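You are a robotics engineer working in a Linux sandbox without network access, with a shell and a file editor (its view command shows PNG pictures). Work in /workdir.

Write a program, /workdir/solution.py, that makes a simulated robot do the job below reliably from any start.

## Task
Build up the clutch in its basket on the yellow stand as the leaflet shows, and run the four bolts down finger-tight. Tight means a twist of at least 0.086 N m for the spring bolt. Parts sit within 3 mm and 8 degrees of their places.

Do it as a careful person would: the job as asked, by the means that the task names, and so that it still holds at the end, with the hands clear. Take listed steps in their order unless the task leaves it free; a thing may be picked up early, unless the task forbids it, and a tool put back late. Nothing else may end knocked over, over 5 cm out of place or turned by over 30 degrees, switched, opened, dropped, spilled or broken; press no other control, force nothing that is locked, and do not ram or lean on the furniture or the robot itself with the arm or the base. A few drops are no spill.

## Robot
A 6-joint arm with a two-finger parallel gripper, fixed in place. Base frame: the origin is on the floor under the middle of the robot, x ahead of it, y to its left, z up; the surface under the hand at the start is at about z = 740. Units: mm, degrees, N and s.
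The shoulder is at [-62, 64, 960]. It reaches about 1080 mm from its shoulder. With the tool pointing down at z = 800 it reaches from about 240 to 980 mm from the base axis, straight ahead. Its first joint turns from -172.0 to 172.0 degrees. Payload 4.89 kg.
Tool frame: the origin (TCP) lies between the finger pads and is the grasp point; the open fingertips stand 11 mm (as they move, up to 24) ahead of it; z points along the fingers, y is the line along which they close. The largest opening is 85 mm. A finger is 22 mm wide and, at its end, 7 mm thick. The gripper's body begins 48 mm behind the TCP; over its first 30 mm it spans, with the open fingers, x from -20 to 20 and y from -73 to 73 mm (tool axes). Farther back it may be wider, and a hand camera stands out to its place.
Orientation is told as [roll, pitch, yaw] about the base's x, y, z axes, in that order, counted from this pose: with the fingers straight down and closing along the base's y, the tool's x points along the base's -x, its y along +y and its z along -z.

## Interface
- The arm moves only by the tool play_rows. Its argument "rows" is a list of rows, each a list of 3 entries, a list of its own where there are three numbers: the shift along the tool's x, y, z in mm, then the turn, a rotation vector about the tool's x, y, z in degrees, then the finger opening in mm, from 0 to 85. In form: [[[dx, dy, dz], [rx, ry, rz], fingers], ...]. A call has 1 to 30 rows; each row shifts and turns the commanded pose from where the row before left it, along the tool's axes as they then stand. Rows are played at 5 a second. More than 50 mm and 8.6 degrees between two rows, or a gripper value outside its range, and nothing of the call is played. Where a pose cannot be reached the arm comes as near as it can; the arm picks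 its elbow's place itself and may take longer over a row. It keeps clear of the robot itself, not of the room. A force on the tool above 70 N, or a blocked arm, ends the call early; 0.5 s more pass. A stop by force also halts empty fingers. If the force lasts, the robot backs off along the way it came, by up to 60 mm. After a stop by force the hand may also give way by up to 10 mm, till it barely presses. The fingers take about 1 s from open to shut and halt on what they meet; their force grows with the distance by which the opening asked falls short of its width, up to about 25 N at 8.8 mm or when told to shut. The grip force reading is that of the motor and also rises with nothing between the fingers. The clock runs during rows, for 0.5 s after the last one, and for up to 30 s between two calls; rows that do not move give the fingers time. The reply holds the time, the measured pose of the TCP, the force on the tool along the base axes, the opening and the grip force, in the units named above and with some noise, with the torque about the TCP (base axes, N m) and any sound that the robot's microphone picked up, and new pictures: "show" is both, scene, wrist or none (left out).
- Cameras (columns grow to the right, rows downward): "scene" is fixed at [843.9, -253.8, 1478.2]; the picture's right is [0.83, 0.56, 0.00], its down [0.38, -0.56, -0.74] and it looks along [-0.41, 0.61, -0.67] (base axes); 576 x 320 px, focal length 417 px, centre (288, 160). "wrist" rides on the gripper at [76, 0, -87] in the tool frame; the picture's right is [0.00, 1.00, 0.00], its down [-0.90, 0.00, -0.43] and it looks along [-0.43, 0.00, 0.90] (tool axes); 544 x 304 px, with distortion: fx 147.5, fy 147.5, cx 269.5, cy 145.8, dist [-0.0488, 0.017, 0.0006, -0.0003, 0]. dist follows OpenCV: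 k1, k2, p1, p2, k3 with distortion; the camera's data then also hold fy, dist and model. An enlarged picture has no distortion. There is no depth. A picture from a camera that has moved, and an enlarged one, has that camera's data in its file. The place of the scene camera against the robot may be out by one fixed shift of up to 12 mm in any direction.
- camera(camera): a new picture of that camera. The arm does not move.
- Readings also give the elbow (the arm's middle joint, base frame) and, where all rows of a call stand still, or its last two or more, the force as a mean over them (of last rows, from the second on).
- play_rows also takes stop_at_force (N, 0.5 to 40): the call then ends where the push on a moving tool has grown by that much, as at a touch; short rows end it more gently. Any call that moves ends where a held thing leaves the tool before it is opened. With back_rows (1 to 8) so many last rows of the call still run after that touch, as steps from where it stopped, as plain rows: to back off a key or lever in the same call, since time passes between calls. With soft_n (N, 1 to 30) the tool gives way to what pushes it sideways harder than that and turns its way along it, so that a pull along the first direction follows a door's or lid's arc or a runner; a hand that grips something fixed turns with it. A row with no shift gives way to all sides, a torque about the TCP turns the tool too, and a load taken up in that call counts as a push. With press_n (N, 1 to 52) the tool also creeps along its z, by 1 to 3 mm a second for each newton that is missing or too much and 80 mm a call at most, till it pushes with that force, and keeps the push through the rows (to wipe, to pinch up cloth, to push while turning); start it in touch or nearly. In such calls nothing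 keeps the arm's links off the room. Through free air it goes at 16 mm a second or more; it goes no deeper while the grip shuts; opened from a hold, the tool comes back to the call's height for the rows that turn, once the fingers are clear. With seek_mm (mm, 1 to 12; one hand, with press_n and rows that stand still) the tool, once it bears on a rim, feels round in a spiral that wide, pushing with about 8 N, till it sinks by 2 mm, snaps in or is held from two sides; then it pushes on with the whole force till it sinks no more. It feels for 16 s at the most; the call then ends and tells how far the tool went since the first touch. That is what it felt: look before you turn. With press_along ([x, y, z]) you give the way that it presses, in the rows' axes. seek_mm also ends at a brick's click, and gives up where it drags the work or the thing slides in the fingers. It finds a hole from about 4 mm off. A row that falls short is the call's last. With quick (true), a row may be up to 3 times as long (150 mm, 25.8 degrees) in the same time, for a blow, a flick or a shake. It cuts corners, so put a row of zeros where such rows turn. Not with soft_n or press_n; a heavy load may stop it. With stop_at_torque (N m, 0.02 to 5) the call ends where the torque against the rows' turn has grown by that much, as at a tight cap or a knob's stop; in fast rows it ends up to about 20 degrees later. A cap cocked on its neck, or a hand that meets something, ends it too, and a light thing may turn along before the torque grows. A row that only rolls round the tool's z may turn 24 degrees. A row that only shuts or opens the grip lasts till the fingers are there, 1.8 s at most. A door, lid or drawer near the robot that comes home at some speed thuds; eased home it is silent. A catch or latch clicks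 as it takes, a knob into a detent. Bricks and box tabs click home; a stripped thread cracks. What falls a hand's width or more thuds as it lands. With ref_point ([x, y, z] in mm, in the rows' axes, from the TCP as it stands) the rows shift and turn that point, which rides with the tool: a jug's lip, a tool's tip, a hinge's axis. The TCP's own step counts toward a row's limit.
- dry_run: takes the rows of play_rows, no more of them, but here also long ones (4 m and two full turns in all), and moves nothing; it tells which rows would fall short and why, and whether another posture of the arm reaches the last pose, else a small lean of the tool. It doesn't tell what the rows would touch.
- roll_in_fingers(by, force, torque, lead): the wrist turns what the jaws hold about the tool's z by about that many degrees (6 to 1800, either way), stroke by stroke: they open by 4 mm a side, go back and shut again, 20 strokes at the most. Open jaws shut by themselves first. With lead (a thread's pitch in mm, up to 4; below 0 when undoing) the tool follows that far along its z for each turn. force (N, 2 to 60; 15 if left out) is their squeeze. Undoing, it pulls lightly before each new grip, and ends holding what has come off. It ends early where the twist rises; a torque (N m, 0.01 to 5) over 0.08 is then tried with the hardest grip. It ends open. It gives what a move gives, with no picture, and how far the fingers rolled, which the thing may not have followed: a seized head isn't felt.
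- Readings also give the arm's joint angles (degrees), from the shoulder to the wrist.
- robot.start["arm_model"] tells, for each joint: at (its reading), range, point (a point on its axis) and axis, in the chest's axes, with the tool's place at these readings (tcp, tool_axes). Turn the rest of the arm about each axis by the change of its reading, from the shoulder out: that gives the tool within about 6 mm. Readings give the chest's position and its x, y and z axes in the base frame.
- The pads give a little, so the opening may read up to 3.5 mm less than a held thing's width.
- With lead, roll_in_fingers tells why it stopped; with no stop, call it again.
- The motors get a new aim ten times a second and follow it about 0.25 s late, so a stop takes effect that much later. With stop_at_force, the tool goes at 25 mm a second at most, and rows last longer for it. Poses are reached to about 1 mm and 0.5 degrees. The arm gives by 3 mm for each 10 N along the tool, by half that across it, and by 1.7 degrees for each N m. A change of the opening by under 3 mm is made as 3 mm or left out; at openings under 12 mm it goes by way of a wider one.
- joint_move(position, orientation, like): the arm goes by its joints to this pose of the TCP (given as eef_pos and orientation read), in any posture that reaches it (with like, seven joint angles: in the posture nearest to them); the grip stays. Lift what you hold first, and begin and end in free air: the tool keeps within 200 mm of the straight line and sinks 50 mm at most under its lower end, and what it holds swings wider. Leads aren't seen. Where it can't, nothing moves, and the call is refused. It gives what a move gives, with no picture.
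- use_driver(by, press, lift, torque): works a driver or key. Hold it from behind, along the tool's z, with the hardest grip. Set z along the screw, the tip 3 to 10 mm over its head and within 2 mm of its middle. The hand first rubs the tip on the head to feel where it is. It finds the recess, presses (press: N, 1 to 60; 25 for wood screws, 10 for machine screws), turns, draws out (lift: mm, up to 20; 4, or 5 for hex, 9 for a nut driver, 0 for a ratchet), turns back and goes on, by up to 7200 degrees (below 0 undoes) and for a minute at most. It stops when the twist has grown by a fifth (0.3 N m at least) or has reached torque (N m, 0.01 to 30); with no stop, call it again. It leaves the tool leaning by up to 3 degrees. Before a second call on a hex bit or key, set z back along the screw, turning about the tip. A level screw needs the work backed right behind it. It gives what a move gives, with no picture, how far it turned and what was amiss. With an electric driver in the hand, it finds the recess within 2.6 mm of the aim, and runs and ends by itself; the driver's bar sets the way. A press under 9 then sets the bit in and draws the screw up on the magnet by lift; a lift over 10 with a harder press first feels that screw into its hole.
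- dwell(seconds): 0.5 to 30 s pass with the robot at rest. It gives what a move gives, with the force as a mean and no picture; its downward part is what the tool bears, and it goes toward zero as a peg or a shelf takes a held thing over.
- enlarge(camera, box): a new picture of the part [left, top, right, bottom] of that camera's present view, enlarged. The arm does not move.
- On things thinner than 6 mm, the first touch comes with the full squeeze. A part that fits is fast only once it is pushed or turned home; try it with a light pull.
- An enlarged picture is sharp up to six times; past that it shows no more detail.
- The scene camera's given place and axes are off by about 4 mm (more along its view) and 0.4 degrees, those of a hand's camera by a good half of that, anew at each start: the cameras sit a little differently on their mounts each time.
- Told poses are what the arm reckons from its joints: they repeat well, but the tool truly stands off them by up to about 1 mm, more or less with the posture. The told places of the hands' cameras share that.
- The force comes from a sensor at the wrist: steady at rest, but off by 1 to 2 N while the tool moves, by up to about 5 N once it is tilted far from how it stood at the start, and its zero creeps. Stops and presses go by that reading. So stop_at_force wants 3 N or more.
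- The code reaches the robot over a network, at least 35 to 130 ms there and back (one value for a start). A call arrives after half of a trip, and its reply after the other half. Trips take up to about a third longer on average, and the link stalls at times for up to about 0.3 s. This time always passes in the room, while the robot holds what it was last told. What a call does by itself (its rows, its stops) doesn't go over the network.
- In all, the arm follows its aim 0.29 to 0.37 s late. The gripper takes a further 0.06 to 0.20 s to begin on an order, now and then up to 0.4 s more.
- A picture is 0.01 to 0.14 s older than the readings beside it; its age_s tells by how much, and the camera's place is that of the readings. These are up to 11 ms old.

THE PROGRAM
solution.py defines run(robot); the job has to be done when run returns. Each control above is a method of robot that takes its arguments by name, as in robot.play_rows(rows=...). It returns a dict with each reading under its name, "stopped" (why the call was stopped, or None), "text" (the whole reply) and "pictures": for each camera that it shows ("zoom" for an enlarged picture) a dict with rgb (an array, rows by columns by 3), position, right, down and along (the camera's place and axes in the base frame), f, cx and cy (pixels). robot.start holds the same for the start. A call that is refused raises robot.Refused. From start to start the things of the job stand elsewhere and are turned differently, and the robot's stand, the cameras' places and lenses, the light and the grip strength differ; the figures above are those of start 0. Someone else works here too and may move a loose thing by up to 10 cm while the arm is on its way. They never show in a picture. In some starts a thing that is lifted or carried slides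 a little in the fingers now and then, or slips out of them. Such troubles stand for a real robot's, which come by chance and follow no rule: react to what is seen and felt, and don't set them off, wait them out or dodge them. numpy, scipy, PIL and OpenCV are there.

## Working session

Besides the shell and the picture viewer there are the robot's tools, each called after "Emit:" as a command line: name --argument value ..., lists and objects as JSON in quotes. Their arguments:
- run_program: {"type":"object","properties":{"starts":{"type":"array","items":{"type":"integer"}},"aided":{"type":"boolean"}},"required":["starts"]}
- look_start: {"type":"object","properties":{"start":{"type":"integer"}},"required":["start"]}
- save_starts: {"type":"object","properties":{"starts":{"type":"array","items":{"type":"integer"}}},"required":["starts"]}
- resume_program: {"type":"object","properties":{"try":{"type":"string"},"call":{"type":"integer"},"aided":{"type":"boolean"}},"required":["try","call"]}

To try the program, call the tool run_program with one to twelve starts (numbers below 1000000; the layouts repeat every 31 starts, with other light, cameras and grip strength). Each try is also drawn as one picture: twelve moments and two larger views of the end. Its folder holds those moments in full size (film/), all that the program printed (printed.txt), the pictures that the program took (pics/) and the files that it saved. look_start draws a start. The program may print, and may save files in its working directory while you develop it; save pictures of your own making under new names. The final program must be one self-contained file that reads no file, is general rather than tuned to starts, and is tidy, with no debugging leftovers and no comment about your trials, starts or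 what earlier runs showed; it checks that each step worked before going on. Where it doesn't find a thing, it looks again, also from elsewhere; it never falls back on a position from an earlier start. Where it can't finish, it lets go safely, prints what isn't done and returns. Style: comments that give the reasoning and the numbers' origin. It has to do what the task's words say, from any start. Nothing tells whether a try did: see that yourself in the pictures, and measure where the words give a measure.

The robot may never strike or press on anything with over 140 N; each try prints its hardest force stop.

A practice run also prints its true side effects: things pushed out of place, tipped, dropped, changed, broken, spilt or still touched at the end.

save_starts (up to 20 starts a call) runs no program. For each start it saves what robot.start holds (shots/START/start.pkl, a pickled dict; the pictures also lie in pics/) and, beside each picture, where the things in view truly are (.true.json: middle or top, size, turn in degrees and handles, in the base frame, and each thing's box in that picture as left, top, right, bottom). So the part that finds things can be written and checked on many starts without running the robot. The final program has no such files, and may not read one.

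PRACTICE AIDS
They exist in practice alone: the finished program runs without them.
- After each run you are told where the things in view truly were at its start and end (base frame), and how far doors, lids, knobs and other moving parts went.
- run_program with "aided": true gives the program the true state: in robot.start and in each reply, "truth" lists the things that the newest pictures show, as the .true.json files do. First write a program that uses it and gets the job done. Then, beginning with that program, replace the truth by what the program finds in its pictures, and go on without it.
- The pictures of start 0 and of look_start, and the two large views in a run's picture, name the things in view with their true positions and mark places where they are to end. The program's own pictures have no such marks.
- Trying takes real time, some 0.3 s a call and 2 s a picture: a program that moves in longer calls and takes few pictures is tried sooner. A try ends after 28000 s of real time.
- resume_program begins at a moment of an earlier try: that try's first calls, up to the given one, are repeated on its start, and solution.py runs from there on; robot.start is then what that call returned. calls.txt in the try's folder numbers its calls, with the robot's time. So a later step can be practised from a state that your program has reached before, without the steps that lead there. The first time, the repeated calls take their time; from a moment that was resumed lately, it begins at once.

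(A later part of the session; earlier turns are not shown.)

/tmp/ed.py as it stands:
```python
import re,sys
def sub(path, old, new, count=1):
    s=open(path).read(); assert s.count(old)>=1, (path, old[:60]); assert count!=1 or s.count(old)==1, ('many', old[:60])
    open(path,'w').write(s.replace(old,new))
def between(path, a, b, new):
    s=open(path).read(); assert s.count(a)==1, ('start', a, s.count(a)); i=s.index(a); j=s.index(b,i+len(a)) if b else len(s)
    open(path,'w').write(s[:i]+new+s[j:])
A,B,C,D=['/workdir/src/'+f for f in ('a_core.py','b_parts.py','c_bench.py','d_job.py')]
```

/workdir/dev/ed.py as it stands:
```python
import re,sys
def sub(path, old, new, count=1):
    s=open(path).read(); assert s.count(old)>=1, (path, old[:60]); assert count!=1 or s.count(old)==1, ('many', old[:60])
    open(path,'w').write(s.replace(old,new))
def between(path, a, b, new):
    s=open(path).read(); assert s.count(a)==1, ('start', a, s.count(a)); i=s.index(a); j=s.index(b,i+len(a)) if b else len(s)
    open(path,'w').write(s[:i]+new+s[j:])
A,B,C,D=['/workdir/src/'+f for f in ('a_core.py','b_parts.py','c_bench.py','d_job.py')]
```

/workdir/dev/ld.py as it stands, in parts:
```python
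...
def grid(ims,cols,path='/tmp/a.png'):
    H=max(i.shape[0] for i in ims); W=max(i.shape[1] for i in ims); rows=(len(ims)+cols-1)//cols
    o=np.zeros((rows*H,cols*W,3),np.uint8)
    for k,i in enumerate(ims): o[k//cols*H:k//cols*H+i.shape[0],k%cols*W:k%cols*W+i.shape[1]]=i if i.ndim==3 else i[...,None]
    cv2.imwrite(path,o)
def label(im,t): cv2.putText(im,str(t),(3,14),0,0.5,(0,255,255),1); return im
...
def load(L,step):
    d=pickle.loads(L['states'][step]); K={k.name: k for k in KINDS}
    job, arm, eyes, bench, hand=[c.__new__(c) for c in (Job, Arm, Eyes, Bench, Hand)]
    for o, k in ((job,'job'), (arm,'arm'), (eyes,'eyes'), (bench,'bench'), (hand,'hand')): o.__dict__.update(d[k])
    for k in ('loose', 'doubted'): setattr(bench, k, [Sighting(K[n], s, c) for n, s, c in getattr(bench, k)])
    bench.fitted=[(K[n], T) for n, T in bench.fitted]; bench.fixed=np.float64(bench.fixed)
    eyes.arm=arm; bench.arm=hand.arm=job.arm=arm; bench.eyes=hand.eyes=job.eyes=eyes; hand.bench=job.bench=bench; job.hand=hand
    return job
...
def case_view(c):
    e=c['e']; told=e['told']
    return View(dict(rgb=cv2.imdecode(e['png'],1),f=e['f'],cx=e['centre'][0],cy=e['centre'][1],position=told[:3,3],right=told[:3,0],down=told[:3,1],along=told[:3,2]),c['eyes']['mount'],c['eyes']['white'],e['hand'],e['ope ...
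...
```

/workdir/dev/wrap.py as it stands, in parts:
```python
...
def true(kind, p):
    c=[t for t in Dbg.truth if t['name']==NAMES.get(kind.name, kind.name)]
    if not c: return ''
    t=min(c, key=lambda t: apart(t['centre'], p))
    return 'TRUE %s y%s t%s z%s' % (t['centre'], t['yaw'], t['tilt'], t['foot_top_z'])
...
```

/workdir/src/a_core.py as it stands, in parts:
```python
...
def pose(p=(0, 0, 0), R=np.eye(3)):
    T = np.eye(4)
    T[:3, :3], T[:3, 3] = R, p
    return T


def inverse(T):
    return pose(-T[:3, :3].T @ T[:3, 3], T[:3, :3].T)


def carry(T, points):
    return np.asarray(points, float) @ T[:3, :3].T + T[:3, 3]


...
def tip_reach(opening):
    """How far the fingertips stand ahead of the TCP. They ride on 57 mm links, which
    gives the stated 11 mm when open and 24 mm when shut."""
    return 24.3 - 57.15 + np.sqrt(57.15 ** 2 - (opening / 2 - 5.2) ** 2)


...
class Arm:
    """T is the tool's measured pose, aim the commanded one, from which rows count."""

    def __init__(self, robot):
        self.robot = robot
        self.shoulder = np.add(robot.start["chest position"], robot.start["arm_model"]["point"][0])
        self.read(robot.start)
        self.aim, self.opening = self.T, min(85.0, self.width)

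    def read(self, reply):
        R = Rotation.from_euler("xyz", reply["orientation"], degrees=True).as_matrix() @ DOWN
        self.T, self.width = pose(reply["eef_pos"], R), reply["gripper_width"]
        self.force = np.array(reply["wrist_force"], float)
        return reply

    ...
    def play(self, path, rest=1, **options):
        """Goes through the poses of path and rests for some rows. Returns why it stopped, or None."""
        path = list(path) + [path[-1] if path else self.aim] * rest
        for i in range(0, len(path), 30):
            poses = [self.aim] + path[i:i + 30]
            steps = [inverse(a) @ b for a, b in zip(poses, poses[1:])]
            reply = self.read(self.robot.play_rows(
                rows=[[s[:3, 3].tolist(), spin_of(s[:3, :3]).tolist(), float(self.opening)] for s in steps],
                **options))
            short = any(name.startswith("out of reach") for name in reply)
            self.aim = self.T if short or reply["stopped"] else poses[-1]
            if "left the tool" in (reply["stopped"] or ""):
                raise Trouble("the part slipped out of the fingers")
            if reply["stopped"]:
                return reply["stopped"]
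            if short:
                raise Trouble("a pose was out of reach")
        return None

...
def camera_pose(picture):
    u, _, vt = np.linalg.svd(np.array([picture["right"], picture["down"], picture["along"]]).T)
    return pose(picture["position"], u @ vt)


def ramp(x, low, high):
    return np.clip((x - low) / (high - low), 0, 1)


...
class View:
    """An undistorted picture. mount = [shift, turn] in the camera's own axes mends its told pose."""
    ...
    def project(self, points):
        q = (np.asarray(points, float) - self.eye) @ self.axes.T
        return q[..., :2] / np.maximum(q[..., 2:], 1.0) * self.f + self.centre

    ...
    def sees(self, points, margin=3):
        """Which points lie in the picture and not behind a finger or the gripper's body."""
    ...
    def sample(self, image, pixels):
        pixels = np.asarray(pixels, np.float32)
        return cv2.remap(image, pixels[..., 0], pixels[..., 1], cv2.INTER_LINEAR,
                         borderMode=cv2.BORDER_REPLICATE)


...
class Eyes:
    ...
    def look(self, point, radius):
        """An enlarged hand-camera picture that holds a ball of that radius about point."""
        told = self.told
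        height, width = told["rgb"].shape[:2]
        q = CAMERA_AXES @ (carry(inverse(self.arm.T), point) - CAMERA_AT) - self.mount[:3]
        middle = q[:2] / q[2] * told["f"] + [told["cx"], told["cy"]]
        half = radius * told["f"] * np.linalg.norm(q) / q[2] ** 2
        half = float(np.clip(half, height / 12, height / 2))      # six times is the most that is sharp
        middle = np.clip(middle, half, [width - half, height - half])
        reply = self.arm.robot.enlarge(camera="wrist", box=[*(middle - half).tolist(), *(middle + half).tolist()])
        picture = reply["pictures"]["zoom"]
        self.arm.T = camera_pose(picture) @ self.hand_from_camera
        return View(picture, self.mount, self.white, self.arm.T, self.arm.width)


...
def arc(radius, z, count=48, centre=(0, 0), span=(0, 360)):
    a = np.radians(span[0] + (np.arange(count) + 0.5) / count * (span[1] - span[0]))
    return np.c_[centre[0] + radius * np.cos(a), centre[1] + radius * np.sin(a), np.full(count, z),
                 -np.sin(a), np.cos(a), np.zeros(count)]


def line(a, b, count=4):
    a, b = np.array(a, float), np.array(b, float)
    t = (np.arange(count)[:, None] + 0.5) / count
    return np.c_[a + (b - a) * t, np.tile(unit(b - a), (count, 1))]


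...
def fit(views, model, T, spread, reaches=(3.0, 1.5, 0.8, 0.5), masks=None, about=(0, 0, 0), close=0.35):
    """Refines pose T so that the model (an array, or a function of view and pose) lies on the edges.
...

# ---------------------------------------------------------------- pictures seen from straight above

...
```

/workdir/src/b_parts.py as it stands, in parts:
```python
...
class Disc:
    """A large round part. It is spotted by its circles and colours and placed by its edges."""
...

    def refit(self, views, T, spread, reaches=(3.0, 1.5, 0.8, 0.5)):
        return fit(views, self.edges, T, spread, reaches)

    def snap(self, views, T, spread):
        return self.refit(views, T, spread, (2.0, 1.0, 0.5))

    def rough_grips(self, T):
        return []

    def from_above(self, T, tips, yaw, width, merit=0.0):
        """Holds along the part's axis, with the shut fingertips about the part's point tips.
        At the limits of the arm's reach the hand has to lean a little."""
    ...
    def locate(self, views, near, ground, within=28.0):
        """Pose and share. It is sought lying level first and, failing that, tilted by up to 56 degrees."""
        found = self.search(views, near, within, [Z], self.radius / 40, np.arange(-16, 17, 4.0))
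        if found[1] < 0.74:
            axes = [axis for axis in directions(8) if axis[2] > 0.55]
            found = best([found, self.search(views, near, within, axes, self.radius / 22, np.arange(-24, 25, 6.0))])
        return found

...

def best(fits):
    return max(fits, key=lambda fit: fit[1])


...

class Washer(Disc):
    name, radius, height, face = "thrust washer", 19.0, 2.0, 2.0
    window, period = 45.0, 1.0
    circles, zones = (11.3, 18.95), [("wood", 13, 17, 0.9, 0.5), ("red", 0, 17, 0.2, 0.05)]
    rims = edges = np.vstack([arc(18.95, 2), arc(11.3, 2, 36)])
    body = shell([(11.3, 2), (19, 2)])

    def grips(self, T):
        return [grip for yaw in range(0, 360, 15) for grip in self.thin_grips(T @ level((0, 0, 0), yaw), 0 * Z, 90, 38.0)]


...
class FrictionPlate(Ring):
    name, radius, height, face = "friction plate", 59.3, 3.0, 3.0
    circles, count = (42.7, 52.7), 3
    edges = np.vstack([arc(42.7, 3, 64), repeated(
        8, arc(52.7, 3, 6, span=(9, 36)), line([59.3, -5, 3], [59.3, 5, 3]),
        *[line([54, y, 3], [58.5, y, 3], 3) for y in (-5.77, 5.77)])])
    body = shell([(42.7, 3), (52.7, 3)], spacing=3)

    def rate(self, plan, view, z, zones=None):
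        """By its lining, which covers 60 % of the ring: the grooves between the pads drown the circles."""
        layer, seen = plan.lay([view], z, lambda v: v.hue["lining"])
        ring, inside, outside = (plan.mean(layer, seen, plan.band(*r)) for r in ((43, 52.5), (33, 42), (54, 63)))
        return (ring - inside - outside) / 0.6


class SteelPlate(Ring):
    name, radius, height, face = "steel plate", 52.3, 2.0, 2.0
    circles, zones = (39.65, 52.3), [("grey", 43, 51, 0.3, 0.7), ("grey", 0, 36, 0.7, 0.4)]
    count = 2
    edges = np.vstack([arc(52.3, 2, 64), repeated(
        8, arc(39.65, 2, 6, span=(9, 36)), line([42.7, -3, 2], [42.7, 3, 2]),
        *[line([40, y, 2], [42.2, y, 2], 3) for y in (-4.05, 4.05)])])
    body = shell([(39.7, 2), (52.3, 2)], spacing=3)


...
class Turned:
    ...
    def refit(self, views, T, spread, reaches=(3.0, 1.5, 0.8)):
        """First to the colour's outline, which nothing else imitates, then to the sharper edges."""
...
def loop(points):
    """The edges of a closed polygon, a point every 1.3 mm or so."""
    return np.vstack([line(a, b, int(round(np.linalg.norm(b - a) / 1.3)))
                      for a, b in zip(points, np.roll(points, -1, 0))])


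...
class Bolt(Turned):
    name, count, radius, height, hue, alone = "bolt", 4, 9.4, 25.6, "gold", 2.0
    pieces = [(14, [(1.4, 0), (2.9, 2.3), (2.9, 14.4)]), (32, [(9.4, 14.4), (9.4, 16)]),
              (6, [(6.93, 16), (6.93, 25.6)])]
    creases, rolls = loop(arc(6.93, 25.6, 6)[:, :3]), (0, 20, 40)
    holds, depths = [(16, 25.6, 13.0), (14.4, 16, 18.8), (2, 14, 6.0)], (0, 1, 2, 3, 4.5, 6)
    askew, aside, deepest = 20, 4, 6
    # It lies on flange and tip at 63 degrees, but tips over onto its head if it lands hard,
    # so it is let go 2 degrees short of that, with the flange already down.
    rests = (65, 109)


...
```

```bash
cd /workdir; export OMP_NUM_THREADS=1; cat > /tmp/e2.py <<'E'
exec(open('/workdir/dev/ed.py').read())
# --- pads
sub(A,'''    """T is the tool's measured pose, aim the commanded one, from which rows count."""
''','''    """T is the tool's measured pose, aim the commanded one, from which rows count. Both are
    taken midway between the pads, which stand at pads in the told tool frame."""
''')
sub(A,'''        self.robot = robot
        self.shoulder''','''        self.robot, self.pads = robot, np.eye(4)
        self.shoulder''')
sub(A,'''pose(reply["eef_pos"], R), reply''','''pose(reply["eef_pos"], R) @ self.pads, reply''')
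sub(A,'''steps = [inverse(a) @ b for a, b in zip(poses, poses[1:])]''','''steps = [self.pads @ inverse(a) @ b @ inverse(self.pads) for a, b in zip(poses, poses[1:])]''')
sub(A,'''        self.arm.T = camera_pose(picture) @ self.hand_from_camera
        return View(picture, self.mount, self.white, self.arm.T, self.arm.width)
''','''        self.arm.T = camera_pose(picture) @ self.hand_from_camera @ self.arm.pads
        return View(picture, self.mount, self.white, self.arm.T, self.arm.width)

    def find_pads(self, view):
        """The pads stand up to 1.5 mm to one side of the told TCP; a view of the fingertips shows how far."""
        hand, view.hand = view.hand, None
        gap, tip, edges = view.opening / 2, tip_reach(view.opening), []
        for side in (-1, 1):      # a fingertip's flank that faces the camera, within its chamfers
            inner, outer = ([9.2, side * (gap + y), tip] for y in (1.3, 6.45))
            edges += [line(inner, outer, 5), line(inner - 9 * Z, inner, 8), line(outer - 9 * Z, outer, 8)]
        T, share = best([fit([view], np.vstack(edges), hand @ pose(y * Y), [1, 1, 0.01, 0.01, 0.01, 0.01],
                             (1.2, 0.8, 0.5), about=tip * Z, close=0.15) for y in (-1, 0, 1)])
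        if share > 0.4:
            step = pose((inverse(hand) @ T)[1, 3] * Y)
            self.arm.pads, self.arm.T, self.arm.aim = (T @ step for T in (self.arm.pads, self.arm.T, self.arm.aim))
''')
s=open(B).read(); i=s.index('def best(fits)'); j=s.index('class Washer')
helpers=s[i:j]; open(B,'w').write(s[:i]+s[j:])
sub(A,'''# ---------------------------------------------------------------- pictures seen from straight above''',helpers+'''# ---------------------------------------------------------------- pictures seen from straight above''')
sub(B,'found[1] < 0.74','found[1] < 0.7')
# --- bolt
between(B,'    pieces = [(14, [(1.4, 0)','    askew, aside, deepest = 20','''    pieces = [(14, [(1.65, 0), (2.9, 1.65), (2.9, 13.9)]), (32, [(9.0, 13.9), (9.4, 15.1), (9.0, 16.4)]),
              (6, [(6.93, 16.4), (6.93, 25.6)])]
    creases, rolls = loop(arc(6.93, 25.6, 6)[:, :3]), (0, 20, 40)
    holds, depths = [(16.4, 25.6, 13.0), (13.9, 16.4, 18.8), (2, 13.5, 6.0)], (0, 1, 2, 3, 4.5, 6)
''')
# --- lining
sub(B,'''    def grips(self, T):
        """A ring is wider''','''    def refit(self, views, T, spread, reaches=(3.0, 1.5, 0.8, 0.5)):
        """In the basket the edges of the rings below show too, so the face has to be the right one:
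        70 % of a friction plate's looks like lining, and none of a steel plate's."""
        T, share = Disc.refit(self, views, T, spread, reaches)
        face = carry(T, arc(47.7, self.face, 96)[:, :3])
        lining = np.concatenate([view.sample(view.hue["lining"], view.project(face)[None])[0, view.sees(face)]
                                 for view in views])
        return T, share * ramp(abs(lining.sum() / max(1, len(lining)) - self.lining), 0.45, 0.25)

    def grips(self, T):
        """A ring is wider''')
sub(B,'circles, count = (42.7, 52.7), 3','circles, count, lining = (42.7, 52.7), 3, 0.7')
sub(B,'''    count = 2
''','''    count, lining = 2, 0.0
''')
E
python3 /tmp/e2.py; cat > /tmp/t.py <<'E'
exec(open('dev/ld.py').read())
import collections
C=pickle.load(open('dev/inhand.pkl','rb')); AS=pickle.load(open('dev/aside.pkl','rb'))
print(C[0].keys())
R=collections.defaultdict(list)
class A_: pass
for c in C:
    if c['run'] not in AS: continue
    v=case_view(c); e=Eyes.__new__(Eyes); e.arm=A_(); e.arm.pads=e.arm.T=e.arm.aim=np.eye(4)
    e.find_pads(v); R[c['run']].append(e.arm.pads[1,3])
for k,v in R.items(): print(k,'%.2f'%AS[k],np.array(v).round(1))
E
python3 /tmp/t.py
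```

```text
dict_keys(['run', 'call', 'kind', 'grip', 'width', 'text', 'e', 'eyes'])
015_start0 0.93 [0.8 1.7 0.6 0.8 0.7 0.8 0.7 0.9 0.6 0.6 1.  1.  0.9 1.  1.  0.9 1. ]
015_start1 -0.07 [-0.3 -0.2 -0.3 -0.3 -0.3 -0.3 -0.2 -0.  -0.1 -0.1 -0.1 -0.1 -0.2 -0.1 -0.1 -0.1 -0.1 -0.1 -0.5]
015_start2 -0.78 [-0.9 -0.8 -1.1 -0.8 -1.1 -0.9 -1.  -0.9 -0.8 -0.8 -0.7 -0.7 -0.8 -0.8 -0.8 -0.8 -0.8 -0.8]
017_start4 1.15 [1.  0.1 0.9 1.  0.9 0.9 0.9 0.9 1.1 1.2 1.2 1.2 1.2 1.2 1.2 1.2 1.2 1.2 1.1]
017_start5 -0.96 [-1.2 -1.9 -1.2 -1.1 -1.2 -1.2 -1.2 -1.1 -1.  -1.  -1.  -1.  -1.  -1.  -1.  -1.2 -1. ]
017_start6 1.35 [1.3 1.4 1.2 1.2 1.3 1.1 1.2 1.3 1.5 1.3 1.5 1.5 1.5 1.5 1.5 1.5 1.5]
017_start8 -0.55 [ 0.  -1.5 -0.8 -0.8 -0.7 -0.7 -0.8 -1.1 -0.7 -0.7 -0.6 -0.9 -0.5 -0.5 -0.5 -0.5 -0.7]
017_start9 0.80 [ 0.7 -0.1  0.7  0.7  0.6  0.7  0.6  0.7  0.9  1.2  0.9  0.9  0.9  0.9  0.9  0.9  0.8]
017_start11 1.21 [ 1.  -0.1  1.   0.9  1.   1.   1.   1.1  1.3  1.1  1.2  1.2  1.2  1.2  1.2  1.2]
017_start12 -0.76 [-1.  -1.7 -1.  -0.9 -1.  -0.9 -1.  -0.9 -0.8 -0.8 -0.8 -0.8 -0.8 -0.8 -0.7 -0.8 -0.8 -0.8 -0.6]
017_start14 1.55 [1.3 0.6 1.4 1.3 1.3 1.4 1.3 1.4 1.5 1.3 1.5 1.6 1.6 1.6 1.5 1.6 1.6]
017_start15 0.97 [1.1 0.2 1.1 1.  1.1 1.  1.  1.1 1.3 1.1 1.3 1.3 1.3 1.3 1.3 1.3 1.  1.  1.2]
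```

```bash
cd /workdir; export OMP_NUM_THREADS=1; ls shots | tr '\n' ' '; cat > /tmp/t.py <<'E'
import json,glob,collections
seen=collections.defaultdict(list)
for d in sorted(glob.glob('shots/*')):
    s=int(d.split('/')[-1].replace('start',''))
    if s%31>=20: continue
    for f in glob.glob(d+'/pics/*scene*.true.json'):
        t=json.load(open(f)); t=t['things'] if isinstance(t,dict) else t
        for x in t: seen[x['name']].append((s,x.get('size'),x.get('foot_top_z')))
for k,v in seen.items(): print(k,len(v),v[0][1:], )
E
python3 /tmp/t.py
```

```text
0 1 10 11 12 13 14 15 16 17 18 19 2 3 4 5 6 7 8 9 clutch basket 20 ([150.0, 150.0, 52.0], [740.0, 792.0])
thrust washer 20 ([38.0, 38.0, 2.0], [757.0, 759.0])
clutch hub 20 ([104.0, 104.0, 47.0], [749.0, 796.0])
friction plate 60 ([119.0, 119.0, 3.0], [757.0, 760.0])
steel plate 40 ([103.0, 103.0, 2.0], [757.0, 759.0])
pressure plate 20 ([104.0, 104.0, 22.0], [749.0, 771.0])
lifter pin 20 ([16.0, 16.0, 22.0], [749.0, 771.0])
clutch spring 80 ([17.0, 17.0, 24.0], [749.0, 773.0])
spring bolt 40 ([19.0, 19.0, 26.0], [751.0, 777.0])
```

```bash
cd /workdir; export OMP_NUM_THREADS=1; cat > /tmp/t.py <<'E'
exec(open('dev/ld.py').read())
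ims=[label(cv2.resize(cv2.imread(glob.glob('shots/%d/pics/*scene*.png'%s)[0]),None,fx=.8,fy=.8,interpolation=cv2.INTER_AREA),s) for s in range(20)]
grid(ims,4)
E
python3 /tmp/t.py
```

```text
(no output)
```

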